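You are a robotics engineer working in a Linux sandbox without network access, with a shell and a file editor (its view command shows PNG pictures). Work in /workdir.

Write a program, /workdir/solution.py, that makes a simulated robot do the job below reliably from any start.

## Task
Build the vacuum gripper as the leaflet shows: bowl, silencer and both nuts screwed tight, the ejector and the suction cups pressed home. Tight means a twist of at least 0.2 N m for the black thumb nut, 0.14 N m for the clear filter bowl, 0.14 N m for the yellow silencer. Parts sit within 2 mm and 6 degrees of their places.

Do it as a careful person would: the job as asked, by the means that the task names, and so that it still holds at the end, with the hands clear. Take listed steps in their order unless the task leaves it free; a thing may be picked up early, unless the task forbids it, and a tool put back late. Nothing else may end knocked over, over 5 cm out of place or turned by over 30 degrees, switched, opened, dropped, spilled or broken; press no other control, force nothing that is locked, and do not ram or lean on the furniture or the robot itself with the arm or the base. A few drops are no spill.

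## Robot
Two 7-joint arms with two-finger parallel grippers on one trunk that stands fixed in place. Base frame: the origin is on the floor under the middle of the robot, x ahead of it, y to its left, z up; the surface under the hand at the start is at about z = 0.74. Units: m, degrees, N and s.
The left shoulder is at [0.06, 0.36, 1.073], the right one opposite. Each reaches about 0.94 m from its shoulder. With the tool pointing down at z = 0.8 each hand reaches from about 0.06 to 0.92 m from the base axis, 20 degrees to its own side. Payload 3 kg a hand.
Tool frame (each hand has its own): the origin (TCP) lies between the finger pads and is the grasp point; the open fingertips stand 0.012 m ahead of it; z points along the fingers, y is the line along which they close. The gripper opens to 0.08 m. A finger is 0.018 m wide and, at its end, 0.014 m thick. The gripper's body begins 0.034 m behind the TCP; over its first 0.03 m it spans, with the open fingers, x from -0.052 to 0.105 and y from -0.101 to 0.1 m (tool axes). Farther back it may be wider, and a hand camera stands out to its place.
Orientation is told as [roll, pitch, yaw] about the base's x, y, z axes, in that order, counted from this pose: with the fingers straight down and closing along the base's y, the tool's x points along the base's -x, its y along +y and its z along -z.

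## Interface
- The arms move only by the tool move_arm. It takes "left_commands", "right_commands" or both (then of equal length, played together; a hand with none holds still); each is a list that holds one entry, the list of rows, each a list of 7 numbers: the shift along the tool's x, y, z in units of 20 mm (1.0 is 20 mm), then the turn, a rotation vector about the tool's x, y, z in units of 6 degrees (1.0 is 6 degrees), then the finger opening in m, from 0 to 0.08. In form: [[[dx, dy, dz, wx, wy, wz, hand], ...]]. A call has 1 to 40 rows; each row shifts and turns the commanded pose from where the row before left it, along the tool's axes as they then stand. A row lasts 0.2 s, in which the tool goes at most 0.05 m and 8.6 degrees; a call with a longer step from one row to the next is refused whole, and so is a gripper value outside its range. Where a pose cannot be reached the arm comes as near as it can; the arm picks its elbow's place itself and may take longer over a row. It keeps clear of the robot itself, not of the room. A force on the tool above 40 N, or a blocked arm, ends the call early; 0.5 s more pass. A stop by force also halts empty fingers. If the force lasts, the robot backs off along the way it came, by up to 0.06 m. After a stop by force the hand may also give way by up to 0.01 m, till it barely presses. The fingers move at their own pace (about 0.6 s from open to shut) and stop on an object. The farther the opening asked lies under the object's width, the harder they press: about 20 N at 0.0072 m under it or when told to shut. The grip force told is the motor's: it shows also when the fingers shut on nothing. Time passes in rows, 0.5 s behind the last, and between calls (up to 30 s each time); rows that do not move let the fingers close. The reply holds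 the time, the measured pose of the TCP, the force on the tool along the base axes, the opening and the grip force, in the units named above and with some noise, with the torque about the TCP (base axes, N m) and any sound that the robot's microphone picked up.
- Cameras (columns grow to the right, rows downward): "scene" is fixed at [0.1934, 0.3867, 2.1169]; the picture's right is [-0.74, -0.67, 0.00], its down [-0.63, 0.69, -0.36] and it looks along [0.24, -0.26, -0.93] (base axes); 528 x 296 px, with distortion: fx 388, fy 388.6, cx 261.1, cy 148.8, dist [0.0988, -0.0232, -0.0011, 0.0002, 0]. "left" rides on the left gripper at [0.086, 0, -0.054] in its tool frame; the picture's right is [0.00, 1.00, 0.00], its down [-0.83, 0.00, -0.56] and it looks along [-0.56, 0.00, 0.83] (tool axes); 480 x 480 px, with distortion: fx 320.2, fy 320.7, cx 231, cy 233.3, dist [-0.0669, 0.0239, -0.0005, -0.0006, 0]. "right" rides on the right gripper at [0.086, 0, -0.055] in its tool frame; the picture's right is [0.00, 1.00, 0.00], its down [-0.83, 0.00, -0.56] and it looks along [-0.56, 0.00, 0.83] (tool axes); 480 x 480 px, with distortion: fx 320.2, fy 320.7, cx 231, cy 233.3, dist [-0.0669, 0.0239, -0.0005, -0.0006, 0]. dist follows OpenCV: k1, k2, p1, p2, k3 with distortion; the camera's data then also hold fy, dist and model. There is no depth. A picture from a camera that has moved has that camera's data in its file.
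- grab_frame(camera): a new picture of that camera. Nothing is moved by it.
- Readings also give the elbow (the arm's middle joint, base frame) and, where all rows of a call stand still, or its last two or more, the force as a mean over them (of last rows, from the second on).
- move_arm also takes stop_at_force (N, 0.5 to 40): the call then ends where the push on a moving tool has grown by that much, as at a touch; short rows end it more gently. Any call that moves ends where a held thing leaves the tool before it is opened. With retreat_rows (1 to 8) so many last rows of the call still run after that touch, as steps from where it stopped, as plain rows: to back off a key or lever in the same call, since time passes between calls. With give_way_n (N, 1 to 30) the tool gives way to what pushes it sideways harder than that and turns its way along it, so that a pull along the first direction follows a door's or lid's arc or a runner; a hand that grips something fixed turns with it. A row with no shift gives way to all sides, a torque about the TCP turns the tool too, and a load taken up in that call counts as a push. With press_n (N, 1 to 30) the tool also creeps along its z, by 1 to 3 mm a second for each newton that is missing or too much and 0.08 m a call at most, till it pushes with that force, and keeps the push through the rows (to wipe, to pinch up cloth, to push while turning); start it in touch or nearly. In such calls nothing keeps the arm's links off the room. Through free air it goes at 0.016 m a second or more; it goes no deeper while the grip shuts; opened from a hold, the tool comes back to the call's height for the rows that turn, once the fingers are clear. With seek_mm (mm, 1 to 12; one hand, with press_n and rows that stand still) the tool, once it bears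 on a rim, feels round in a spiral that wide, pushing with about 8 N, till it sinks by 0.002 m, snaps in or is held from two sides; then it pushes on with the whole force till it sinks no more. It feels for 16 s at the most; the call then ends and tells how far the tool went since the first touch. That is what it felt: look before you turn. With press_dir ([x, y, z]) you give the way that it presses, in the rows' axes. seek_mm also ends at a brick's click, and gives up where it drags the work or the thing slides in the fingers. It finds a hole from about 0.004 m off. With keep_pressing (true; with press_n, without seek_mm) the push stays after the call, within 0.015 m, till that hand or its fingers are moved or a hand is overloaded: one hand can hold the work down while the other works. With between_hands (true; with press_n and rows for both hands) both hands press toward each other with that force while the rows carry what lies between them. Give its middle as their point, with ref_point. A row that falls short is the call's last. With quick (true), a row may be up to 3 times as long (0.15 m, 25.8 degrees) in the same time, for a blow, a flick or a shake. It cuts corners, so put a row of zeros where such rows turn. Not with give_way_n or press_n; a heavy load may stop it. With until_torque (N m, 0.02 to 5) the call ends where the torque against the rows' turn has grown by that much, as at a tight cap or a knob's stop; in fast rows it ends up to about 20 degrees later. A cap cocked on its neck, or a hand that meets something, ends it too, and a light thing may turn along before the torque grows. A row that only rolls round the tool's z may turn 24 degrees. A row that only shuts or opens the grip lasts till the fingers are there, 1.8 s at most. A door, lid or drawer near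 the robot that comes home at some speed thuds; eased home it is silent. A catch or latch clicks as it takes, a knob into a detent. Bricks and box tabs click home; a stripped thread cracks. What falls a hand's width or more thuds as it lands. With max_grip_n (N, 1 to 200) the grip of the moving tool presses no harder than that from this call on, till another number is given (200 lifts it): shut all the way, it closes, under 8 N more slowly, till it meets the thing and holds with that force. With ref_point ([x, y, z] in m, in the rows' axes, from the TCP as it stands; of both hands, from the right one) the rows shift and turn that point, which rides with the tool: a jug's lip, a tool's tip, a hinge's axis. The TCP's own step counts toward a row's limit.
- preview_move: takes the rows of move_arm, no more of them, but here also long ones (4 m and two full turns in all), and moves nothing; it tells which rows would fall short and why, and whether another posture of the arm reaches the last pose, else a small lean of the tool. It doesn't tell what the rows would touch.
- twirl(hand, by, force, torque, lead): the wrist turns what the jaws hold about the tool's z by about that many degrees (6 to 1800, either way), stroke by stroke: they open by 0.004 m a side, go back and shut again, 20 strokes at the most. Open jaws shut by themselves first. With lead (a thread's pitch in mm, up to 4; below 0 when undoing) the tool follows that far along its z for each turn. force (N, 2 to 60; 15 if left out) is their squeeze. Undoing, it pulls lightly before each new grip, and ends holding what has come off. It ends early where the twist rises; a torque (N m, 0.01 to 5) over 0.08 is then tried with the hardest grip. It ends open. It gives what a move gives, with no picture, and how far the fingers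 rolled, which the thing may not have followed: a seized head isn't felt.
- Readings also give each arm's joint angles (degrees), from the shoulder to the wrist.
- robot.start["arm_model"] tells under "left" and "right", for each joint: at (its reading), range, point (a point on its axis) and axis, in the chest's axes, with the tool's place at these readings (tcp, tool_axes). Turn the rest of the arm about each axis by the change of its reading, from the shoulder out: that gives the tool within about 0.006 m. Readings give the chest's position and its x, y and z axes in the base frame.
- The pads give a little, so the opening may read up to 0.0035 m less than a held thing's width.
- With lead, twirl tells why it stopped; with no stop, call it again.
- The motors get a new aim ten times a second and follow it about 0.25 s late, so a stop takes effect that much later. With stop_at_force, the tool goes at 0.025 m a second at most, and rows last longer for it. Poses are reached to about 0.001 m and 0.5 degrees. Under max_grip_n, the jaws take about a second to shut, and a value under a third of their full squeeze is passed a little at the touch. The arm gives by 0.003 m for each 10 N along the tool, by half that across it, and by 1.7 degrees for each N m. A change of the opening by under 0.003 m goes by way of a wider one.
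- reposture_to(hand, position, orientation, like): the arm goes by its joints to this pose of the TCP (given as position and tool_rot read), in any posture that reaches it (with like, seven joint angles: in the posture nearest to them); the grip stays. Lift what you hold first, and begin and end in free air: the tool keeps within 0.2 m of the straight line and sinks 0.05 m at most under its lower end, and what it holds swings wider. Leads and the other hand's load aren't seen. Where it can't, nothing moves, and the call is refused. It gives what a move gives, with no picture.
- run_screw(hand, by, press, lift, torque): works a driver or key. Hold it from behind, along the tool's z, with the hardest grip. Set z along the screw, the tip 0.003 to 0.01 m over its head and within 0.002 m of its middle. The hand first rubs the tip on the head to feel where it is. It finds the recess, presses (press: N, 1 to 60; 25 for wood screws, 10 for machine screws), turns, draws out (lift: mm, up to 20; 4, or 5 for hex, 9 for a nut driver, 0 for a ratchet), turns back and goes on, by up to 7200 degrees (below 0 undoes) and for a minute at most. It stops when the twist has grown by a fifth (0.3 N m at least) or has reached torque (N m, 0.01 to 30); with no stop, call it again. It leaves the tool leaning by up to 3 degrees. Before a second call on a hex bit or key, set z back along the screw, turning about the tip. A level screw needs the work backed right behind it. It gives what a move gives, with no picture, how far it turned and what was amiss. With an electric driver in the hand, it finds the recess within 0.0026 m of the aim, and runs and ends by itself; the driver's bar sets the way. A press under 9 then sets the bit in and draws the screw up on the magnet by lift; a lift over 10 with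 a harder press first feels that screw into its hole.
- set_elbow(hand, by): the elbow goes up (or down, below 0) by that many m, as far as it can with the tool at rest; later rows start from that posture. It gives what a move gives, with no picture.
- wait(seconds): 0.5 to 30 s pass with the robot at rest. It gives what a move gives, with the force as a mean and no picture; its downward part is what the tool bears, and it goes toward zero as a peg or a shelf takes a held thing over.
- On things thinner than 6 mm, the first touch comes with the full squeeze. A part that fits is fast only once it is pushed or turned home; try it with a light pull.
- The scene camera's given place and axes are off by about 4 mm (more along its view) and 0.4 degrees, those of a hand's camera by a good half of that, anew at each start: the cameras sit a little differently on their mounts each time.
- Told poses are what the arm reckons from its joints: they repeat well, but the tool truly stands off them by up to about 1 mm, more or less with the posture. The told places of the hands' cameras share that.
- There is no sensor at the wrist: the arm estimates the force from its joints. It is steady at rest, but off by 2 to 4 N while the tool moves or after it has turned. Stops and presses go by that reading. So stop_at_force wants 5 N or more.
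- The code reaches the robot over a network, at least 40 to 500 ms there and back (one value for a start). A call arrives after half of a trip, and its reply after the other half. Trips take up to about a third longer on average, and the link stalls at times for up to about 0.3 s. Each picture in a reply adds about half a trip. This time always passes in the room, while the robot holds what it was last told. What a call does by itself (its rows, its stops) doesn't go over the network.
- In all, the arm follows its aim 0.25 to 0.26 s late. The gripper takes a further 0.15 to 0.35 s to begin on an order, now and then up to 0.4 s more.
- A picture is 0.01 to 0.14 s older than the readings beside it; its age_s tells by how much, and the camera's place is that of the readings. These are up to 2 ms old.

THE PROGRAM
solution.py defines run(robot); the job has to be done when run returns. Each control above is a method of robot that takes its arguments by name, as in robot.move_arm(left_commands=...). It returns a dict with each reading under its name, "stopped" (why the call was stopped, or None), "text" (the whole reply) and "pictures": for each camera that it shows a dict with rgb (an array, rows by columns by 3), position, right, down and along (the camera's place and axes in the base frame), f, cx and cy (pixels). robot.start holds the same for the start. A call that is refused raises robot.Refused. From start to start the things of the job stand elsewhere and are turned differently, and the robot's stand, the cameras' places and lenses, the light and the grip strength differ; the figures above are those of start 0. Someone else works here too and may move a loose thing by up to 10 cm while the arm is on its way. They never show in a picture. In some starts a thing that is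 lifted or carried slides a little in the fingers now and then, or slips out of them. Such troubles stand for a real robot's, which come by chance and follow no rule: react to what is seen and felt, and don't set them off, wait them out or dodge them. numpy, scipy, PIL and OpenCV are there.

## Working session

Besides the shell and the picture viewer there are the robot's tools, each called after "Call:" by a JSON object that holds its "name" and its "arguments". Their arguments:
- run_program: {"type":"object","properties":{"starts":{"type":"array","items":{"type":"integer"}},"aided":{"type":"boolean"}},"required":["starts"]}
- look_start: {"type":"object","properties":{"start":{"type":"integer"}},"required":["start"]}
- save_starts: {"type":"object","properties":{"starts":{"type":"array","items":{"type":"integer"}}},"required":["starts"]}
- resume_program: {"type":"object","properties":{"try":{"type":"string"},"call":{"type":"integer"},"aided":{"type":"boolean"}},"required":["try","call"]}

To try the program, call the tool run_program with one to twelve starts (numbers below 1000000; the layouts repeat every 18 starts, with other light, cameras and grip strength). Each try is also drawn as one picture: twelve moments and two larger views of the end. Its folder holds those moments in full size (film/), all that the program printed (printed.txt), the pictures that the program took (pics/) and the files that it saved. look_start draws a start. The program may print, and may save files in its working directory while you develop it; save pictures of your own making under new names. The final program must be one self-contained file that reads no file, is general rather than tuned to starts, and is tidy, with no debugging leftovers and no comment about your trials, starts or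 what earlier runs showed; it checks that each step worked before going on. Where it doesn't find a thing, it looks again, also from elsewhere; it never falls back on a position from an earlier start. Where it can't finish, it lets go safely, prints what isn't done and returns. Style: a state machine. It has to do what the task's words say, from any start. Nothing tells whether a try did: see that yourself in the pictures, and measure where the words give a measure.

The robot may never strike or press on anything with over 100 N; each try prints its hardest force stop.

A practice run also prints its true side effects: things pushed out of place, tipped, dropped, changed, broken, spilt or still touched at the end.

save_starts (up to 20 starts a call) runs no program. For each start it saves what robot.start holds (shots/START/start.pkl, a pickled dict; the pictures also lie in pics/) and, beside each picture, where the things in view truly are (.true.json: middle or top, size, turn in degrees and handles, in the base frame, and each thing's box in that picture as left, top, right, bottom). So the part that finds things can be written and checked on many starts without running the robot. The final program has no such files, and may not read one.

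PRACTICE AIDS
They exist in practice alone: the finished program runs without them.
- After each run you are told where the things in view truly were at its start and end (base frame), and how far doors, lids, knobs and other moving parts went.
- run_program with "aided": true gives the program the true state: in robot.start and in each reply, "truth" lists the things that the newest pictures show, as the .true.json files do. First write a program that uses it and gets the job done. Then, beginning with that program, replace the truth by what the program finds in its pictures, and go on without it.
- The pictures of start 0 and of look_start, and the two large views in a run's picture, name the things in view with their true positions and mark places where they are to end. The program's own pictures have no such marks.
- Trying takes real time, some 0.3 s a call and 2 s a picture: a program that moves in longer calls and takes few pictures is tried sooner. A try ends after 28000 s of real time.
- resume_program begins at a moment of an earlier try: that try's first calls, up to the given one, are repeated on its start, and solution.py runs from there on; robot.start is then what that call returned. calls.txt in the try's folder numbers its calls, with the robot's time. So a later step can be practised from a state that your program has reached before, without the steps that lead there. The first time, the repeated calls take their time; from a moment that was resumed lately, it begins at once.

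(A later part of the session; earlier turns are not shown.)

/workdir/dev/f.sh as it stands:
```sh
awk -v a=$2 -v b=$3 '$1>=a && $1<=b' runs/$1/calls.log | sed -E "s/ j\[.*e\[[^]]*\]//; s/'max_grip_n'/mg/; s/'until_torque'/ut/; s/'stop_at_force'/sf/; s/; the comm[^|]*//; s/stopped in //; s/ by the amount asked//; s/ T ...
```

```bash
cd /workdir; ls; wc -l src/*; cat src/e_job.py
```

```text
__pycache__
dev
pics
runs
shots
solution.py
src
start0
view
   98 src/a_geom.py
  184 src/b1_things.py
  373 src/b2_vision.py
  184 src/c_arm.py
  262 src/d_bench.py
  444 src/e_job.py
 1545 total


# ---------------------------------------------------------------- the job

# Where the hands look from: x, z and tilt, then y for the left hand and for the right one.
STATIONS = ((432, 278, 12, 420, -300), (432, 278, 12, 170, -50), (575, 282, 10, 80, -150),
            (701, 288, 5, 200, -50), (701, 288, 5, 480, -300), (575, 282, 10, 320, -340))
PATIENCE = 12       # setbacks allowed on one step
TOLERANCE = 2.0     # a part is home if it is no higher than this
TWIST = 0.22        # N m, a little more than any of the threads needs


def comes_true(trial, times, tries):
    """Repeats a trial till it has come out true so many times; tells whether it did."""
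    for _ in range(tries):
        times -= trial()
        if not times:
            return True
    return False


class Job:
    """The state machine. Each state is a method that acts, checks and returns the next state."""

    def __init__(self, robot):
        self.arms = Arm(robot, "left"), Arm(robot, "right")
        self.bench = Bench(self.arms)
        self.todo = list(STEPS)
        self.mounted = []           # steps whose parts are on the work, home or not
        self.placed = self.calibrated = False
        self.setbacks = self.surveys = 0
        self.arm = self.arms[0]     # the one that works on the part
        self.load = None            # the thing in its fingers, as it stood on the table
        self.taken_at = None        # the hand's pose when it took that thing
        self.tight = False
        self.hold = None            # that thing's pose in the hand
        self.site = None            # where the part goes
        self.foot = None            # the part's height on the work, as last felt

    @property
    def step(self):
        return self.todo[0]

    def run(self):
        state = self.survey
        while state:
            try:
                state = state()
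            except Setback as setback:
                print(f"Setback in {state.__name__}: {setback}")
                self.setbacks += 1
                state = self.recover if self.setbacks <= PATIENCE else self.finish

    # ---- moves that several states use

    def other(self, arm):
        return self.arms[arm is self.arms[0]]

    def travel(self, arm, goal, settle=0):
        arm.move(*self.bench.way(arm.aim, goal), settle=settle)

    def park(self, arm):
        """Takes an arm out of the way. A hand that leans back swings in under its wrist as it rises."""
        if apart(arm.aim.at, arm.rest.at) > 10:
            clear = arm.aim.at_height(max(100, arm.aim.at[2]))
            upright = Pose(clear.place(WRIST * UP), clear.yaw).at_height(max(190, clear.at[2]))
            arm.move(*((clear, upright) if clear.tilt < -15 else self.bench.way(clear, arm.rest, height=190)[:2]))
            arm.go_to_rest()

    def look_from(self, arm, pose):
        self.travel(arm, pose, settle=3)
        return arm.look()

    def pick(self, things):
        """Grips one of these things, after a close look has shown it where it was thought to be."""
        for _ in range(4):
            grasp = self.bench.grasp(things, whim=10 * self.setbacks)
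            arm, thing = grasp.arm, grasp.thing
            self.arm, arm.opening = arm, thing.kind.width + 16
            self.park(self.other(arm))
            view = self.look_from(arm, grasp.hand.at_height(105 if thing in self.bench.stray else 85))
            if thing in self.bench.stray or self.bench.spot(thing, view) < 7:
                break
        else:
            raise Setback(f"the {thing.kind.name} does not keep still")
        hand, pose = grasp.hand, thing.settled().pose
        if thing not in self.bench.stray:
            arm.move(hand.at_height(thing.kind.height + TIP + 12), step=15)
        self.grip(hand, thing.kind)
        self.load, self.taken_at = thing, hand
        tilt = pose.tilt if grasp.turn == 0 and pose.tilt < 180 else -pose.tilt
        self.hold = Pose(arm.pose.local(pose.at) * (1, 0, 1), 0, tilt - hand.tilt)

    def grip(self, hand, kind):
        """Brings the open fingers down around a thing and shuts them on it."""
        arm = self.arm
        if arm.lower(hand.at[2] + 5, step=4) or arm.lower(hand.at[2], step=2) and arm.at[2] > hand.at[2] + 1:
            raise Setback(f"the fingers met something on their way to the {kind.name}")
        arm.shut()
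        self.check_grip(kind)

    def set_down(self, hand):
        """Lowers the load till it stands on the table, and lets go of it."""
        arm, load, self.load = self.arm, self.load, None
        if not arm.lower(hand.at[2] + 6, step=4):
            arm.lower(hand.at[2] - 1)
        arm.open(load.kind.width + 16)
        arm.move(arm.aim.shifted(40 * UP), step=12)

    def count_as_mounted(self, part):
        self.bench.loose.remove(part)
        self.mounted.append(self.step)
        self.load = None

    def holds(self, kind):
        least, most = (6, kind.span) if isinstance(kind, Lump) else (kind.width - 4.5, kind.width)
        return least < self.arm.width < most + 2.5

    def check_grip(self, kind):
        if not self.holds(kind):
            raise Setback(f"the {kind.name} is not in the fingers")

    def hand_for(self, foot):
        """The hand's pose with the held part over its site, its foot at this height."""
        return self.arm.unwound(self.site.at_height(foot).hand_for(self.hold))

    def slide_on(self):
        """Lowers the held part till it bears; tells how far it went."""
        before = self.foot
        self.arm.lower(self.hand_for(self.step.rest - 4).at[2])
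        self.foot = self.arm.at[2] - self.hand_for(0).at[2]
        return before - self.foot

    def wiggle(self, radius):
        """Circles the part on the rim that it bears on, with a light push."""
        arm, rows = self.arm, []
        middle = arm.aim.carrying(self.hold).shifted(-1.5 * UP)
        for angle in range(0, 406, 45):
            part = middle.shifted(radius * heading(angle)).turned(radius * heading(2 * angle)[1])
            rows += arm.line(part.hand_for(self.hold))
        arm.play(rows + arm.line(middle.hand_for(self.hold)))

    def turning_hand(self, swing):
        """The hand's pose on a threaded part, turned by a share of its swing."""
        step = self.step
        hand = hand_at(self.site.at + UP * (self.foot + step.kind.grip + 1.5), self.site.yaw)
        return self.arm.unwound(hand).turned(swing * step.swing)

    def stroke(self, swing, **stop):
        """Grips the part anew and turns it through a share of its swing; tells whether that ended early."""
        arm, kind = self.arm, self.step.kind
        arm.open(kind.width + 7)
        arm.play(arm.spin(self.turning_hand(swing)))
        arm.shut()
        self.check_grip(kind)
        return arm.play_until(arm.spin(self.turning_hand(-swing), swing=16), **stop)

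    # ---- states

    def survey(self):
        """Looks over the whole table with both hands, each time from other places."""
        shift = 30 * min(self.surveys, 1) * (heading(120 * self.surveys) + (-1, 1, 0))
        self.surveys += 1
        views = []
        for arm in self.arms:
            self.park(self.other(arm))
            arm.opening = 80.0
            own = [self.look_from(arm, Pose(vec(x, ys[arm.sign < 0], z) + shift, 0, tilt))
                   for x, z, tilt, *ys in STATIONS]
            if not self.calibrated:
                arm.mount = calibrate(own, arm.mount)
            views += own
        self.bench.take_stock(views, self.mounted)
        needed = [step for step in self.todo if step.kind is self.step.kind and step not in self.mounted]
        self.bench.find_stray(views, self.step.kind, len(needed))
        return self.choose

    def choose(self):
        if not self.todo:
            return self.finish
        if not self.placed:
            return self.place_body
        if not self.calibrated:
            return self.calibrate_cameras
        return self.check if self.step in self.mounted else self.fetch

    def place_body(self):
        """Sets the body down between the arms, once there is room for it."""
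        body = self.bench.work
        self.pick(self.bench.choose_place() or [body])
        if self.load is not body:
            return self.set_aside
        arm, place = self.arm, self.bench.place
        goal = Pose(place.at, wrap(place.yaw, arm.aim.yaw, 180)).hand_for(self.hold)
        if not arm.reaches(goal):
            goal = Pose(place.at, goal.yaw + 180).hand_for(self.hold)
        arm.move(*self.bench.way(arm.aim, goal.shifted(8 * UP), height=goal.at[2] + 62), step=20)
        arm.move(goal, step=3)
        self.check_grip(body.kind)
        arm.open(body.kind.width + 16)
        body.pose = Pose(place.at, body.pose.yaw + goal.yaw - self.taken_at.yaw)
        self.load, self.placed = None, True
        return self.choose

    def calibrate_cameras(self):
        """Each hand looks at the body from three sides, which shows how its camera sits."""
        body = self.bench.work
        for arm in (self.arm, self.other(self.arm)):
            self.park(self.other(arm))
            arm.opening, views = 56.0, []
            for turn in (-70, 0, 70):
                yaw = arm.outward(body.pose.at) - arm.sign * (45 + turn)
                views.append(self.look_from(arm, Pose(body.pose.at + 150 * UP, yaw)))
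            self.bench.spot(body, views[1])
            arm.mount = calibrate(views, arm.mount, body)
        self.calibrated = True
        return self.choose

    def fetch(self):
        """Takes the step's part, or first another one that is in its way."""
        kind = self.step.kind
        parts = self.bench.stray or self.bench.parts(kind)
        if not parts:
            raise Setback(f"no {kind.name} is in sight")
        self.park(self.arm)
        self.pick(self.bench.first_to_take(parts))
        if self.load in self.bench.stray:
            return self.pull_clear
        return self.aim if self.load.kind is kind and not self.load.pose.tilt else self.set_aside

    def pull_clear(self):
        """Draws a stray part out from under a bar."""
        arm, work = self.arm, self.bench.work
        above = work.surface[work.surface[:, 2] > max(BLOCK + 6, arm.at[2])]
        if self.step.kind in (NUT, CUP) and apart(above, self.load.middle).min(initial=99) < 18:
            away = heading(wrap(arm.aim.yaw, bearing(self.load.middle - work.middle), 180))
            arm.play_until(arm.line(arm.aim.shifted(40 * away + UP), step=4), stop_at_force=8)
        self.hold = replace(self.hold, at=-PAD * UP)
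        return self.set_aside

    def set_aside(self):
        """Sets a part down on a free spot, as near upright as the grip on it allows."""
        arm, part, tilt = self.arm, self.load, self.taken_at.tilt
        if tilt == BACK_LEAN and self.hold.tilt < 0:
            tilt = min(-self.hold.tilt, 66 if part.kind.grip > 30 else 48)
        hand = self.bench.free_spot(arm, part, self.hold, tilt, whim=10 * self.setbacks)
        self.travel(arm, hand.shifted(40 * UP))
        self.check_grip(part.kind)
        self.set_down(hand)
        if part.kind.name == BAR.name:      # a finger tips it over if it stands on its edge
            arm.move(hand.shifted(12 * UP), hand.shifted(12 * UP + (-1) ** self.surveys * 45 * hand.axes[:, 1]), step=6)
        self.setbacks += 0.5
        return self.finish if self.setbacks > PATIENCE else self.survey

    def aim(self):
        """Carries the part over its site and looks where exactly that is."""
        arm, step = self.arm, self.step
        site = step.on(self.bench.work.pose).pose
        turns = range(0, 360, step.kind.period or 15)
        yaw = self.bench.yaw_at(arm, site, self.hold, step.kind.width + 9, turns)
        view = self.look_from(arm, Pose(site.at, yaw).at_height(92).hand_for(self.hold))
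        self.check_grip(step.kind)
        seen = self.bench.site(step, view, [Thing(step.kind, arm.pose.carrying(self.hold))])
        self.site = seen.turned(yaw - site.yaw)
        self.foot = step.entry + 6
        arm.move(self.hand_for(step.entry + 14), step=12)
        if arm.lower(self.hand_for(self.foot).at[2], step=3):
            raise Setback(f"the {step.kind.name} touched too early")
        return self.insert

    def insert(self):
        """Lowers the part into or onto its site, and wiggles it where it catches."""
        step, radius = self.step, 1.0
        self.slide_on()
        while self.foot > step.rest + 1.2 and radius < 3.5:
            self.wiggle(radius)
            radius = 1.0 if self.slide_on() > 3 else radius + 1
        self.check_grip(step.kind)
        if self.foot > (step.entry + step.rest) / 2 + 1:
            raise Setback(f"the {step.kind.name} does not go on")
        self.foot = min(self.foot, step.rest)
        return self.press if step.seat < step.rest and not step.pitch else self.release

    def press(self):
        """Pushes the part on in small steps till it has snapped in. The arm yields outward as it pushes."""
        arm, start, snapped = self.arm, self.arm.aim, False
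        outward, home = heading(arm.outward(start.at)), self.hand_for(self.step.seat).at[2]
        for z in np.arange(start.at[2] - 2, home - 16, -2):
            arm.move(start.at_height(z).shifted(-0.35 * max(0.0, arm.at[2] - z - 1) * outward))
            if snapped or arm.push > 20 or arm.at[2] < home - 6:
                break
            snapped = arm.heard("snap", "click")
        arm.move(start.at_height(arm.at[2]))
        return self.release

    def release(self):
        arm = self.arm
        arm.move(arm.aim.at_height(arm.at[2]))
        arm.open(self.step.kind.width + 9)
        if self.load:
            self.count_as_mounted(self.load)
        arm.move(arm.aim.at_height(105), step=12)
        return self.steady if self.step.pitch else self.check

    def steady(self):
        """One hand holds the body by its far end, and the other gets ready to turn the part."""
        step, work = self.step, self.bench.work
        self.arm = arm = self.arms[int(work.pose.place((step.x, 0, 0))[1] < work.pose.at[1])]
        holder, far_end = self.other(arm), vec(-np.sign(step.x) * STUD, 0, 0)
        self.park(arm)
        holder.opening = 40.0

        def facing(either):
            return wrap(work.pose.yaw, -90 * either.sign, 180)

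        def holding(tilt):
            hand = Pose(work.pose.place(far_end), facing(holder), tilt).at_height(50 if step.kind is NUT else 45)
            return hand.shifted((8 if step.kind is NUT else 5) * hand.axes[:, 2])

        self.bench.spot(work, self.look_from(holder, holding(0).at_height(110)))
        points = self.bench.obstacles(work)
        hand = cheapest([(abs(tilt + 30), holding(tilt)) for tilt in (-30, -26, -22)],
                        lambda hand: crowding(room_for_hand(hand, 40, points), 0, 10))
        holder.move(hand.at_height(90))
        if holder.lower(hand.at[2], step=4) and holder.at[2] > hand.at[2] + 2:
            raise Setback("the holding hand met something on its way to the stud")
        holder.shut(10 if step.kind is NUT else SQUEEZE)    # a hard grip could undo the other nut
        if holder.width < 3:
            raise Setback("the holding hand missed the stud")
        arm.opening = step.kind.width + 9
        view = self.look_from(arm, Pose(step.on(work.pose).pose.at, facing(arm)).at_height(110))
        self.site = replace(self.bench.site(step, view, [Thing(fingers(holder.width), holder.pose)]), yaw=facing(arm))
        arm.move(self.turning_hand(0).shifted(25 * UP), step=12)
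        self.grip(self.turning_hand(0), step.kind)
        return self.run_down

    def run_down(self):
        """Spins the part down with quick, light strokes, and by one turn more since its thread may catch late."""
        arm, step, rows = self.arm, self.step, []
        lead = step.pitch * 2 * step.swing / 360
        count = int((min(self.foot, step.rest) - step.seat + step.pitch) / lead)
        for stroke in range(1, count + 1):
            rows += arm.jaws(step.kind.width + 7) + arm.spin(self.turning_hand(1))
            rows += arm.jaws(step.kind.width - 5.5)
            rows += arm.spin(self.turning_hand(-1).shifted(-UP * (1.5 if stroke <= 3 else 0.3)))
            self.foot = max(step.seat, self.foot - lead)
            if stroke % 3 == 0 or stroke == count:
                with suppress(Stopped):
                    arm.play(rows, max_grip_n=200)
                    self.check_grip(step.kind)
                rows = []
        return self.test_twist

    def test_twist(self):
        """Tries whether the part bears the twist. The reading is rough, so it has to show that several times."""
        self.tight = comes_true(lambda: self.stroke(0.5, until_torque=TWIST), times=3, tries=15)
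        return self.tighten

    def tighten(self):
        """Each stop turns the part back a little, so the last strokes go through, with the fingers slipping."""
        arm = self.arm
        self.tight &= comes_true(lambda: not self.stroke(1), times=4 if self.step.kind is NUT else 2, tries=8)
        arm.open(self.step.kind.width + 9)
        arm.move(self.turning_hand(0))
        arm.move(arm.aim.at_height(110), step=12)
        self.other(arm).open(40)
        return self.check

    def check(self):
        """Feels with the fingertips whether the part is there and home."""
        arm, step, kind = self.arm, self.step, self.step.kind
        self.park(self.other(arm))
        site = step.on(self.bench.work.pose).pose
        self.hold = Pose(-UP * (kind.top + TIP))
        yaw = self.bench.yaw_at(arm, site, self.hold, kind.width / 2, range(0, 360, kind.period or 15))
        arm.opening = kind.width + 9
        view = self.look_from(arm, Pose(site.at, yaw).at_height(115))
        seen = self.bench.site(step, view)
        self.site = seen.turned(yaw - site.yaw)
        arm.open(kind.width / 2)
        arm.move(self.hand_for(step.entry + 4), step=12)
        home = self.hand_for(step.seat).at[2]
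        touched = arm.lower(home + 3, step=2) or arm.lower(home - 8, step=1)
        self.foot = arm.at[2] - TIP - kind.top
        arm.move(arm.aim.shifted(8 * UP))
        felt = Thing(kind, seen.at_height(self.foot))
        askew = kind is BAR and likeness(fit(felt, [view], (1, 1, 0.5, 1.5, 0), reach=5), view) < 0.3
        if askew or not touched or self.foot < step.seat - 3:
            self.mounted.remove(step)
            raise Setback(f"the {kind.name} is not on the work")
        if self.foot > step.seat + TOLERANCE or (step.pitch and not self.tight):
            self.setbacks += 1
            print(f"The {kind.name} is not home yet")
            if self.setbacks > PATIENCE:
                return self.finish
            return self.steady if step.pitch and self.foot < step.rest + 1.2 else self.take_again
        self.bench.work.kind = assembly(self.mounted)
        self.todo.pop(0)
        self.setbacks, self.tight = 0, False
        return self.choose

    def take_again(self):
        """Grips a part that stands too high on the work."""
        arm, kind = self.arm, self.step.kind
        self.hold = Pose(vec(-35 * (kind is BAR), 0, -kind.grip - PAD))
        self.foot = max(self.foot, self.step.seat)
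        arm.open(kind.width + 12)
        arm.move(self.hand_for(self.foot).at_height(arm.aim.at[2] + 20), step=12)
        self.grip(self.hand_for(self.foot), kind)
        return self.insert

    def let_go(self):
        """Puts back what the working hand has taken, opens both hands and draws them clear."""
        arm = self.arm
        if self.load and self.holds(self.load.kind):
            self.travel(arm, self.taken_at.shifted(25 * UP))
            self.set_down(self.taken_at)
        self.load = None
        for either in self.arms:
            either.open(max(either.opening, either.width + 10))
        self.park(self.other(arm))
        arm.move(arm.aim.at_height(max(TRAVEL, arm.aim.at[2])), step=12)

    def recover(self):
        """Frees the hands. A part that has left the fingers by the work may have fallen into its place."""
        load, work = self.load, self.bench.work
        lost = load in self.bench.loose and not self.holds(load.kind) and apart(self.arm.at, work.middle) < 130
        self.tight = False
        self.let_go()
        if not lost:
            return self.survey
        self.count_as_mounted(load)
        return self.check

    def finish(self):
        for action in (self.let_go, *(partial(self.park, arm) for arm in self.arms)):
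            with suppress(Setback):
                action()
        left = ", ".join(step.kind.name for step in self.todo)
        print(f"Not done: {left}." if left else "The vacuum gripper is built.")


def run(robot):
    Job(robot).run()
```

```bash
cd /workdir; sh dev/f.sh 038_start118 262 300
```

```text
263 600.9 survey move r n13 at[387.1 6.2 278.3] rot[0.1, 11.8, -0.2] F[-2.5, -1.0, 6.8] w80.1 g0 | part-tcp[ 34.9 399.8 -268.3] foot 0 yaw -93 tilt 90 body[424. 72.] 87
265 604.6 survey move r n11 at[530.7 -94.3 281.9] rot[0.0, 10.0, 0.0] F[-3.1, 1.0, 4.8] w80.1 g0 | part-tcp[ 82.3 503.3 -268.9] foot 0 yaw 25 tilt 0 body[424. 72.] 87
267 608.2 survey move r n11 at[656.1 5.5 287.9] rot[0.2, 5.1, -0.1] F[-2.6, 0.6, 5.4] w80.1 g0 | part-tcp[ -43.1 403.5 -274.9] foot 0 yaw 25 tilt 0 body[424. 72.] 87
269 612.2 survey move r n13 at[ 655.5 -244.4 287.6] rot[0.2, 5.1, -0.1] F[-2.8, 0.1, 4.8] w80.1 g0 | part-tcp[ -42.5 653.4 -274.6] foot 0 yaw 25 tilt 0 body[424. 72.] 87
271 616.2 survey move r n13 at[ 529.8 -283.9 282.1] rot[0.1, 9.9, 0.1] F[-3.0, -0.4, 4.7] w80.1 g0 | part-tcp[ 83.2 692.9 -269.1] foot 0 yaw 25 tilt 0 body[424. 72.] 87
273 625.0 fetch repo r n0 {'hand': 'right', 'position': [0.37, -0.3601, 1.07], 'orientation': [0, 0, 0], 'like': [np.float64(0.0), -45, 0, 155, 0, 70, np.float64(0.0)]} at[ 369.9 -359.9 330. ] rot[-0.2, -0.2, 0.1] F[-0.2, -0.1, 4.
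274 628.3 fetch move l n12 at[399. 395.6 105. ] rot[-0.2, 0.1, 2.0] F[-0.7, -0.2, 0.4] w27.6 g0 | part-tcp[ 23. 10.4 -95. ] foot 0 yaw -93 tilt 90 body[424. 72.] 87
276 633.8 fetch move l n20 {sf: 8} at[399.1 395. 26.2] rot[-0.2, 0.1, 2.4] F[1.0, -0.7, -0.2] w27.6 g0 | part-tcp[ 22.9 11. -16.2] foot 0 yaw -93 tilt 90 body[424. 72.] 87
277 635.2 fetch move l n3 {sf: 8} at[398.9 395.7 21.2] rot[-0.2, 0.1, 2.4] F[1.4, 0.1, 0.8] w27.6 g0 | part-tcp[ 23.1 10.3 -11.2] foot 0 yaw -93 tilt 90 body[424. 72.] 87
278 636.7 fetch move l n1 {mg: 30} at[398.8 395.6 21.3] rot[-0.2, 0.1, 2.4] F[1.4, -0.1, 0.6] w9.8 g20 | part-tcp[ 23.2 9.4 -11.3] foot 0 yaw 93 tilt 90 body[424. 72.] 87
279 641.3 set_aside move l n16 at[439.7 378.7 54.1] rot[-0.3, -0.1, -37.2] F[0.1, 0.3, -0.6] w9.8 g20 | part-tcp[ 23.3 -7.7 -11.1] foot 33 yaw -62 tilt 90 body[424. 72.] 87
280 644.0 set_aside move l n9 {sf: 8} at[439.5 379.5 21.4] rot[-0.3, -0.1, -37.2] F[1.0, -1.8, 1.0] w9.8 g20 | part-tcp[ 23.5 -8.5 -11.4] foot 0 yaw -125 tilt 90 body[424. 72.] 87
281 645.5 set_aside move l n5 {sf: 8} at[439.5 379.5 21.4] rot[-0.3, -0.1, -37.2] F[-0.9, 1.5, 0.2] w9.8 g20 row 3 (left hand): the force on the tool changed by as much as was asked| part-tcp[ 23.5 -8.5 -11.4] foot 0 yaw -127 tilt
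282 647.0 set_aside move l n1 {mg: 200} at[439.5 379.5 21.4] rot[-0.3, -0.1, -37.2] F[-0.9, 0.9, 0.4] w27.6 g0 | part-tcp[ 23.5 -8.5 -11.4] foot 0 yaw -127 tilt 90 body[424. 72.] 87
283 648.6 set_aside move l n4 at[439.5 379.6 60.8] rot[-0.3, -0.1, -37.2] F[-0.8, 0.2, -0.7] w27.6 g0 | part-tcp[ 23.5 -8.6 -50.8] foot 0 yaw -127 tilt 90 body[424. 72.] 87
284 652.3 set_aside move l n14 at[466.7 415. 25.7] rot[-0.3, -0.1, -37.2] F[-2.1, -0.9, 0.3] w27.6 g0 | part-tcp[ 18.3 -24. -15.7] foot 0 yaw -148 tilt 90 body[424. 72.] 87
285 656.5 survey move l n17 at[386.6 423.7 277.6] rot[-0.2, 12.0, -0.2] F[-1.0, 1.1, 0.9] w79.8 g0 | part-tcp[ 98.4 -32.7 -267.6] foot 0 yaw -148 tilt 90 body[424. 72.] 87
287 661.2 survey move l n16 at[386. 173.9 278.3] rot[-0.2, 12.0, -0.2] F[-1.8, 1.5, 1.0] w79.8 g0 | part-tcp[ 99. 217.1 -268.3] foot 0 yaw -148 tilt 90 body[424. 72.] 87
289 665.4 survey move l n14 at[529.5 84.1 281.7] rot[0.0, 10.1, -0.1] F[-1.1, 1.4, 0.1] w79.8 g0 | part-tcp[ -44.5 306.9 -271.7] foot 0 yaw -148 tilt 90 body[424. 72.] 87
291 669.1 survey move l n11 at[655.1 204.2 287.9] rot[-0.2, 5.0, 0.0] F[-2.1, 0.8, -0.6] w79.8 g0 | part-tcp[ -42.1 204.8 -274.9] foot 0 yaw 25 tilt 0 body[424. 72.] 87
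293 673.9 survey move l n17 at[656. 483.8 286.6] rot[-0.2, 5.0, 0.0] F[-1.3, 0.8, 0.7] w79.8 g0 | part-tcp[ -43. -74.8 -273.6] foot 0 yaw 25 tilt 0 body[424. 72.] 87
295 677.8 survey move l n12 at[529.9 324. 281.7] rot[-0.2, 10.1, -0.2] F[-2.4, 1.3, 0.0] w79.8 g0 | part-tcp[ -44.9 67. -271.7] foot 0 yaw -148 tilt 90 body[424. 72.] 87
297 679.7 survey move l n2 at[529.9 324. 281.7] rot[-0.2, 10.1, -0.2] F[-2.9, 1.1, 0.3] w79.8 g0 | part-tcp[ -44.9 67. -271.7] foot 0 yaw -148 tilt 90 body[424. 72.] 87
298 681.8 survey repo l n0 {'hand': 'left', 'position': [0.37, 0.43989999999999996, 1.07], 'orientation': [0, 0, 0], 'like': [np.float64(-14.465823586414656), -45, 0, 155, 0, 70, np.float64(-14.465823586414656)]} at[370.1 439.4 32
299 684.5 survey move r n9 at[ 386.8 -296.1 277.6] rot[0.1, 12.0, -0.1] F[-2.4, -0.4, 5.8] w80.1 g0 | part-tcp[ 98.2 687.1 -267.6] foot 0 yaw -148 tilt 90 body[424. 72.] 87
```

```bash
cd /workdir; cat src/a_geom.py src/b1_things.py src/c_arm.py
```

```text
"""Builds the vacuum gripper of the leaflet with two arms.

Lengths are in mm and angles in degrees. Places are in the base frame, but with z = 0 on the table.
"""
from collections import Counter
from contextlib import suppress
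from dataclasses import dataclass, replace
from functools import cache, cached_property, partial
from itertools import product

import cv2
import numpy as np
from scipy import ndimage
from scipy.spatial import ConvexHull
from scipy.spatial.transform import Rotation

TABLE_HEIGHT = 740.0
UP = np.array([0.0, 0.0, 1.0])


# ---------------------------------------------------------------- geometry

def vec(*values):
    return np.array(values, float)


def from_base(position):
    return 1000 * np.asarray(position, float) - TABLE_HEIGHT * UP


def to_base(place):
    return [float(value) for value in (place + TABLE_HEIGHT * UP) / 1000]


def heading(yaw):
    return vec(np.cos(np.radians(yaw)), np.sin(np.radians(yaw)), 0)


def bearing(direction):
    return np.degrees(np.arctan2(direction[1], direction[0]))


def wrap(angle, middle=0.0, period=360.0):
    return (angle - middle + period / 2) % period - period / 2 + middle


def apart(a, b):
    """Distance seen from above."""
    return np.linalg.norm(np.subtract(a[..., :2], b[..., :2]), axis=-1)


def box_distance(points, low, high):
    return np.linalg.norm(np.maximum(0, np.maximum(np.subtract(low, points), points - high)), axis=-1)


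@dataclass(frozen=True, eq=False)
class Pose:
    """A frame whose z is up until it is rolled about x, tilted about y and turned about the vertical.

    A hand's frame sits at the TCP: x away from the camera, y along the jaws, z toward the wrist.
    A thing's frame sits in the middle of its foot, with x along its length.
    """
    at: np.ndarray
    yaw: float = 0.0
    tilt: float = 0.0
    roll: float = 0.0

    @cached_property
    def axes(self):
        return Rotation.from_euler("xyz", (self.roll, self.tilt, self.yaw), degrees=True).as_matrix()

    def place(self, local):
        return self.at + np.asarray(local, float) @ self.axes.T

    def local(self, points):
        return (points - self.at) @ self.axes

    def shifted(self, by):
        return replace(self, at=self.at + by)

    def at_height(self, z):
        return replace(self, at=vec(*self.at[:2], z))

    def turned(self, by):
        return replace(self, yaw=self.yaw + by)

    def toward(self, other, share):
        return Pose(self.at + share * (other.at - self.at), self.yaw + share * (other.yaw - self.yaw),
                    self.tilt + share * (other.tilt - self.tilt))

    def carrying(self, hold):
        """Pose of a thing that sits at `hold` in this hand."""
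        return Pose(self.place(hold.at), self.yaw, self.tilt + hold.tilt)

    def hand_for(self, hold):
        """Pose of the hand that has this thing at `hold`."""
        hand = Pose(self.at, self.yaw, self.tilt - hold.tilt)
        return hand.shifted(-hand.axes @ hold.at)


# ---------------------------------------------------------------- things

class Solid:
    """A convex piece of a thing or a flat mark on it. Without a colour, its outline is not looked for."""

    def __init__(self, colour, corners):
        self.colour, self.corners = colour, np.array(corners, float)
        self.flat = np.ptp(self.corners, axis=0).min() == 0
        if not self.flat:
            self.planes = np.unique(ConvexHull(self.corners).equations.round(6), axis=0)

    def hides(self, eye, points):
        """Whether the lines of sight to these points pass through the piece."""
        outside = self.planes[:, :3] @ eye + self.planes[:, 3] + 0.15
        slope = (points - eye) @ self.planes[:, :3].T + 1e-9
        crossing = -outside / slope
        return np.where(slope < 0, crossing, 0).max(axis=1) < np.where(slope > 0, crossing, 1).min(axis=1)

    @cached_property
    def surface(self):
        """Points all over it, a few mm apart."""
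        points = [self.corners]
        for triangle in () if self.flat else self.corners[ConvexHull(self.corners).simplices]:
            count = int(np.ptp(triangle, axis=0).max() / 7) + 1
            i, j = np.triu_indices(count + 1)
            points.append(np.c_[i, j - i, count - j] @ triangle / count)
        points = np.vstack(points)
        return points[np.unique(points // 4, axis=0, return_index=True)[1]]


def drum(colour, *profile, x=0.0, y=0.0, sides=24):
    """A round piece, from pairs of radius and height."""
    rim = np.array([heading(360 * i / sides) for i in range(sides)])
    return Solid(colour, np.vstack([radius * rim + (x, y, z) for radius, z in profile]))


def brick(colour, xs, ys, zs):
    return Solid(colour, list(product(xs, ys, zs)))


class Kind:
    """The shape of a thing, standing the way up that the leaflet shows."""
    floor = 0.0             # height of what it rests on

    def __init__(self, name, solids, width=0.0, grip=0.0, period=0, lies=(), marked=0):
        self.name, self.solids, self.colour = name, solids, solids[0].colour
        self.width = width      # between the jaws
        self.grip = grip        # height at which the pads' middle takes it
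        self.period = period    # turn after which it looks the same; 0 if it is round
        self.lies = lies        # tilts at which it comes to rest when it topples
        self.marked = marked    # 1 if its upper half has dark marks, -1 if its lower half has
        self.corners = np.vstack([solid.corners for solid in solids])
        self.height = self.corners[:, 2].max()
        self.top = solids[0].corners[:, 2].max()
        self.span = np.ptp(self.corners, axis=0).max()

    def stances(self, length):
        """Yaws and tilts in which it may be found, given the direction in which it looks longest."""
        turns = range(0, 360, 180 if self.height > 3 * self.width else 45)
        return ([(length + turn, 0) for turn in range(0, max(1, self.period), 180)]
                + [(length + turn, tilt) for tilt in self.lies for turn in (turns if tilt < 180 else (0,))])

    def resting(self, middle, yaw=0.0, tilt=0.0):
        """Its pose on the table, with its middle over a given place."""
        yaw = yaw if self.period or tilt % 180 else 0.0
        axes = Pose(middle, yaw, tilt).axes
        foot = middle - axes[:, 2] * self.height / 2
        return Pose(foot, yaw, tilt).at_height(-(self.corners @ axes[2]).min())


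class Lump(Kind):
    """A stray part of which little more is known than where the fingers can take it."""

    def __init__(self, kind, width, grip, floor):
        super().__init__(kind.name, [drum(None, (kind.span / 2, 0), (kind.span / 2, kind.height))], width, grip, 180)
        self.floor = floor


PORT, STUD, FITTING = 24.0, 76.0, 58.0      # from the middle of the body or bar
BLOCK = 30.0                                # height of the body's top face
BOTH = (-1, 1)

BODY = Kind("body", [
    brick("pale", (-60, 60), (-48, 48), (5.8,)),
    brick("pale", (-92, 92), (-20, 20), (30,)),
    drum("red", (17.4, 30), x=PORT),
    drum("pale", (13.6, 30), x=PORT),
    *(drum("black", (3.1, 5.8), x=48 * s, y=38 * t) for s in BOTH for t in BOTH),
    brick(None, (-60, 60), (-48, 48), (0, 5.8)),
    brick(None, (-92, 92), (-20, 20), (6, 30)),
    *(brick(None, (s * x, s * (x + 6)), (-20.5, 20.5), (29, 35)) for s in BOTH for x in (60, 86.5)),
    *(drum(None, (10, 30), (10, 38), x=s * PORT) for s in BOTH),
    *(drum(None, (3, 30), (3, 53), x=s * STUD, sides=6) for s in BOTH)], width=40, grip=18, period=360)
FILTER = Kind("filter element", [drum("pale", (5.2, 0), (5.9, 1), (5.9, 47), (5.2, 48))],
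              width=12, grip=40, lies=(90,))
BOWL = Kind("filter bowl", [drum("pale", (13.5, 0), (12.9, 34), (11.3, 36))], width=26, grip=28, lies=(90,))
EJECTOR = Kind("ejector", [drum("red", (5, 0), (5.8, 1), (5.8, 47), (5, 48))],
               width=12, grip=40, lies=(90,), marked=-1)
SILENCER = Kind("silencer", [drum("yellow", (13.4, 0), (12.9, 44), (11.2, 46))],
                width=26, grip=36, lies=(90,), marked=1)
BAR = Kind("cross bar", [
    brick("red", (-70, 70), (-10, 10), (0, 9.7)),
    *(drum(None, (8, 10), (8, 17), x=s * FITTING, sides=12) for s in BOTH),
    *(drum(None, (4, 17), (4, 27), x=s * FITTING, sides=12) for s in BOTH)], width=20, grip=11, period=180)
NUT = Kind("thumb nut", [
    drum("black", (12.3, 7.5), (12.3, 16)),
    drum("black", (6.4, 0), (6.4, 7.5))], width=24.5, grip=11, lies=(90, 180))
CUP = Kind("suction cup", [
    drum("blue", (8, 17), (15.1, 23), (15.1, 23.7)),
    drum("blue", (8, 10), (13.3, 13.4), (8, 17)),
    drum("blue", (7.9, 0), (7.9, 10))], width=28, grip=13, lies=(69, 180))
STAND = Kind("stand", [brick("black", (-48, 48), (-25, 25), (0, 18))], period=180)
SHADE = Kind("shade under the body's ends", [brick(None, (60 * s, 106 * s), (-25, 25), (0, 13)) for s in BOTH])
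WALL = Kind("wall", [brick(None, (200, 1000), (-1, 0), (0, 400))])
LEAFLET = Kind("leaflet", [Solid("pale", [(x, 210 * s, z) for x, z in ((0, 0), (135, 265), (195, 0)) for s in BOTH])])


@dataclass(eq=False)
class Thing:
    kind: Kind
    pose: Pose

    @property
    def middle(self):
        return self.pose.place(UP * self.kind.height / 2)

    @property
    def surface(self):
        return self.pose.place(np.vstack([solid.surface for solid in self.kind.solids]))

    def hides(self, eye, points):
        eye, points = self.pose.local(eye), self.pose.local(points)
        return np.any([solid.hides(eye, points) for solid in self.kind.solids if not solid.flat], axis=0)

    def settled(self):
        """The same thing, exactly on the table."""
        return Thing(self.kind, self.kind.resting(self.middle, self.pose.yaw, self.pose.tilt))

    def offset(self, other):
        """How far its foot or its top is from that of another thing of its kind."""
        ends = np.outer((0, self.kind.height), UP)
        return np.linalg.norm(self.pose.place(ends) - other.pose.place(ends), axis=1).max()

    def leeway(self, shift, turn):
        """The freedom that it has on the table, in x, y, z, yaw and tilt."""
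        if self.kind.period:
            return shift, shift, 0.8, turn, 0
        return shift, shift, 0.3, 15 if self.pose.tilt % 180 else 0, 0


@dataclass(frozen=True)
class Step:
    """A step of the leaflet: a part, its place on the body and the heights of its foot on the way in."""
    kind: Kind
    x: float
    y: float
    entry: float        # it first meets the work
    rest: float         # it has slid on as far as it goes without force
    seat: float         # it is home
    pitch: float = 0.0  # of its thread, if it has one
    swing: float = 0.0  # how far either way the fingers can turn it between its neighbours

    def on(self, work):
        """The part as it sits on the work when it is home."""
        return Thing(self.kind, Pose(work.place((self.x, self.y, self.seat)), work.yaw + 90))


STEPS = (Step(FILTER, -PORT, 0, 38, 12, 12),
         Step(BOWL, -PORT, 0, 60, 35, 30, pitch=1.6, swing=47),
         Step(EJECTOR, PORT, 0, 38, 17, 12),
         Step(SILENCER, PORT, 0, 60, 35, 30, pitch=1.6, swing=47),
         *(Step(BAR, s * STUD, 0, 53, 30, 30) for s in BOTH),
         *(Step(NUT, s * STUD, 0, 53, 46, 40, pitch=1.0, swing=59) for s in BOTH),
         *(Step(CUP, s * STUD, t * FITTING, 57, 48, 47) for s in BOTH for t in BOTH))


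def assembly(steps):
    """The body with the parts of these steps on it. Pale parts hardly stand out against it."""
    parts = [step.on(Pose(vec(0, 0, 0))) for step in steps]
    added = [Solid(None if solid.colour == "pale" else solid.colour, part.pose.place(solid.corners))
             for part in parts for solid in part.kind.solids]
    return Kind(BODY.name, BODY.solids + added, BODY.width, BODY.grip, BODY.period)


# ---------------------------------------------------------------- arms

TOOL_AXES = np.diag([-1.0, 1.0, -1.0])      # the robot's tool axes in a hand's frame
TIP = 12.0                                  # the fingertips stand this far under the TCP
PAD = 4.0                                   # the middle of the pads does
WRIST = 207.0                               # the wrist joint stands this far over it
HAND_BOXES = (((-19, -102, 33), (19, 102, 147)),    # palm
              ((27, -17, 43), (52, 17, 82)),        # box on its back
              ((-106, -17, 46), (-28, 17, 98)),     # camera
              ((-44, -44, 92), (44, 44, 295)))      # wrist
ARM_SPAN = 700.0                            # shoulder to wrist, with the elbow still a little bent
SQUEEZE = 30                                # N


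class Setback(Exception):
    """Something did not go as planned."""


class Stopped(Setback):
    """A move ended early, at a force or because a thing left the fingers."""


def room_for_hand(hand, opening, points):
    """How near these points come to a hand."""
    half, boxes = opening / 2, list(HAND_BOXES)
    for inner, outer, low, high in ((0, 15, -TIP, 6), (4, 21, 6, 16), (10, 27, 16, 33)):
        boxes.append(((-10, half + inner, low), (10, half + outer, high)))
        boxes.append(((-10, -half - outer, low), (10, -half - inner, high)))
    points = hand.local(points[apart(points, hand.at) < 320])
    to_table = min(hand.place(list(product(*zip(*box))))[:, 2].min() for box in HAND_BOXES)
    return min(box_distance(points, *box).min(initial=to_table) for box in boxes)


class Arm:
    """One arm: keeps its commanded pose and turns paths into rows."""

    def __init__(self, robot, side):
        self.robot, self.side = robot, side
        self.sign = 1 if side == "left" else -1
        self.reply = start = robot.start
        shoulder = np.array(start["arm_model"][side]["point"][1]) @ np.array(start["chest axes"])
        self.shoulder = from_base(start["chest position"] + shoulder)
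        self.rest = Pose(vec(370, self.shoulder[1] + 40 * (1 + self.sign), 330))
        self.mount = vec(*self.pose.local(from_base(start["pictures"][side]["position"])), 0, 0, 0)
        self.opening = min(80.0, self.width)
        self.aim = self.pose

    def reading(self, name):
        return np.array(self.reply[f"{self.side}_{name}"], float)

    @property
    def at(self):
        return from_base(self.reading("position"))

    @property
    def pose(self):
        roll, tilt, yaw = self.reading("tool_rot")
        return self.unwound(Pose(self.at, yaw, tilt, roll))

    @property
    def width(self):
        return 1000 * float(self.reading("gripper_width"))

    @property
    def push(self):
        return self.reading("ft_force")[2]

    def heard(self, *sounds):
        return any(sound in str(self.reply.get("heard", "")) for sound in sounds)

    def look(self):
        picture = self.robot.grab_frame(camera=self.side)["pictures"][self.side]
        return View(picture, self.pose, self.width, self.mount)

    def outward(self, at):
        """Yaw of the line from the shoulder to a place."""
        return bearing(at - self.shoulder)

    def wrist_turn(self, pose):
        """How far the last joint stands from the middle of its range."""
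        return wrap(pose.yaw - self.outward(pose.at) + 45 * self.sign)

    def unwound(self, pose):
        """The same pose, its yaw counted the way round that the wrist can go."""
        return replace(pose, yaw=wrap(pose.yaw, self.outward(pose.at) - 45 * self.sign))

    def stretch(self, pose):
        """Distance from the shoulder to the wrist joint."""
        x, y, z = pose.local(self.shoulder)
        return np.hypot(np.hypot(x, y) - 88, z - WRIST)

    def reaches(self, pose, spare=0.0):
        return 225 + spare <= self.stretch(pose) <= ARM_SPAN - spare and abs(self.wrist_turn(pose)) <= 145

    def strain(self, pose):
        """A cost for awkward poses. With the wrist turned far, the arm swings its elbow out."""
        turn = abs(self.wrist_turn(pose))
        return 0.1 * turn + max(0.0, turn - 100) + 0.03 * self.stretch(pose)

    def row(self, pose):
        """The row that takes the commanded pose to `pose`, in the robot's steps of 0.1 mm and 0.1 degrees."""
        pose = Pose(pose.at.round(1), *np.round((pose.yaw, pose.tilt, pose.roll), 1))
        before, after = self.aim.axes @ TOOL_AXES, pose.axes @ TOOL_AXES
        shift = (pose.at - self.aim.at) @ before / 20
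        spin = Rotation.from_matrix(before.T @ after).as_rotvec(degrees=True) / 6
        self.aim = pose
        return [round(float(value), 6) for value in (*shift, *spin, self.opening / 1000)]

    def line(self, goal, step=36.0, swing=8.0):
        """Rows along a straight line, none longer than `step` mm and `swing` degrees."""
        start = self.aim
        turn = np.hypot(goal.yaw - start.yaw, goal.tilt - start.tilt)
        count = int(np.ceil(max(np.linalg.norm(goal.at - start.at) / step, turn / swing)))
        return [self.row(start.toward(goal, (i + 1) / count)) for i in range(count)]

    def spin(self, goal, swing=23.8):
        """Rows that turn the hand quickly, which it may do only while it hardly shifts."""
        return self.line(goal, step=1.6, swing=swing)

    def still(self, count=1):
        return [self.row(self.aim) for _ in range(count)]

    def jaws(self, opening):
        self.opening = opening
        return self.still()

    def play(self, rows, **options):
        for first in range(0, len(rows), 40):
            commands = {f"{self.side}_commands": [rows[first:first + 40]]}
            try:
                self.reply = self.robot.move_arm(**commands, **options)
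            except self.robot.Refused as refusal:
                self.aim = self.pose
                raise Setback(refusal) from refusal
            short = [str(why) for name, why in self.reply.items() if "out of reach" in name]
            if self.reply["stopped"] or short:
                self.aim = self.pose
                raise Stopped(self.reply["stopped"] or short[0])

    def play_until(self, rows, **options):
        """Plays rows that are to end early at a force or a torque; tells whether they did."""
        try:
            self.play(rows, **options)
        except Stopped as stop:
            if "force" not in str(stop) and "torque" not in str(stop):
                raise
            return True
        return False

    def move(self, *goals, step=36.0, settle=0):
        rows = [row for goal in goals for row in self.line(self.unwound(goal), step)]
        self.play(rows + self.still(settle))

    def lower(self, z, step=1.5):
        """Goes straight down to a height or to a touch; tells whether it touched."""
        goal = self.aim.at_height(z)
        touched = self.play_until(self.line(goal, step), stop_at_force=8)
        if touched and "asked" in self.reply["stopped"]:
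            self.aim = goal.at_height(self.at[2])
        return touched

    def open(self, opening, squeeze=200):
        """Sets the fingers. If a jolt ends that early, they get some more time."""
        try:
            self.play(self.jaws(min(opening, 80.0)), max_grip_n=squeeze)
        except Stopped:
            self.play(self.still(4))

    def shut(self, squeeze=SQUEEZE):
        self.open(0, squeeze)

    def go_to_rest(self):
        """Goes there by the joints, which also sets the elbow upright again."""
        turn = -self.sign * self.outward(self.rest.at)
        try:
            self.reply = self.robot.reposture_to(hand=self.side, position=to_base(self.rest.at), orientation=[0, 0, 0],
                                                 like=[turn, -45, 0, 155, 0, 70, turn])
        except self.robot.Refused:
            with suppress(self.robot.Refused):
                self.robot.set_elbow(hand=self.side, by=0.2)
            return self.move(self.rest)
        self.aim = self.pose
```

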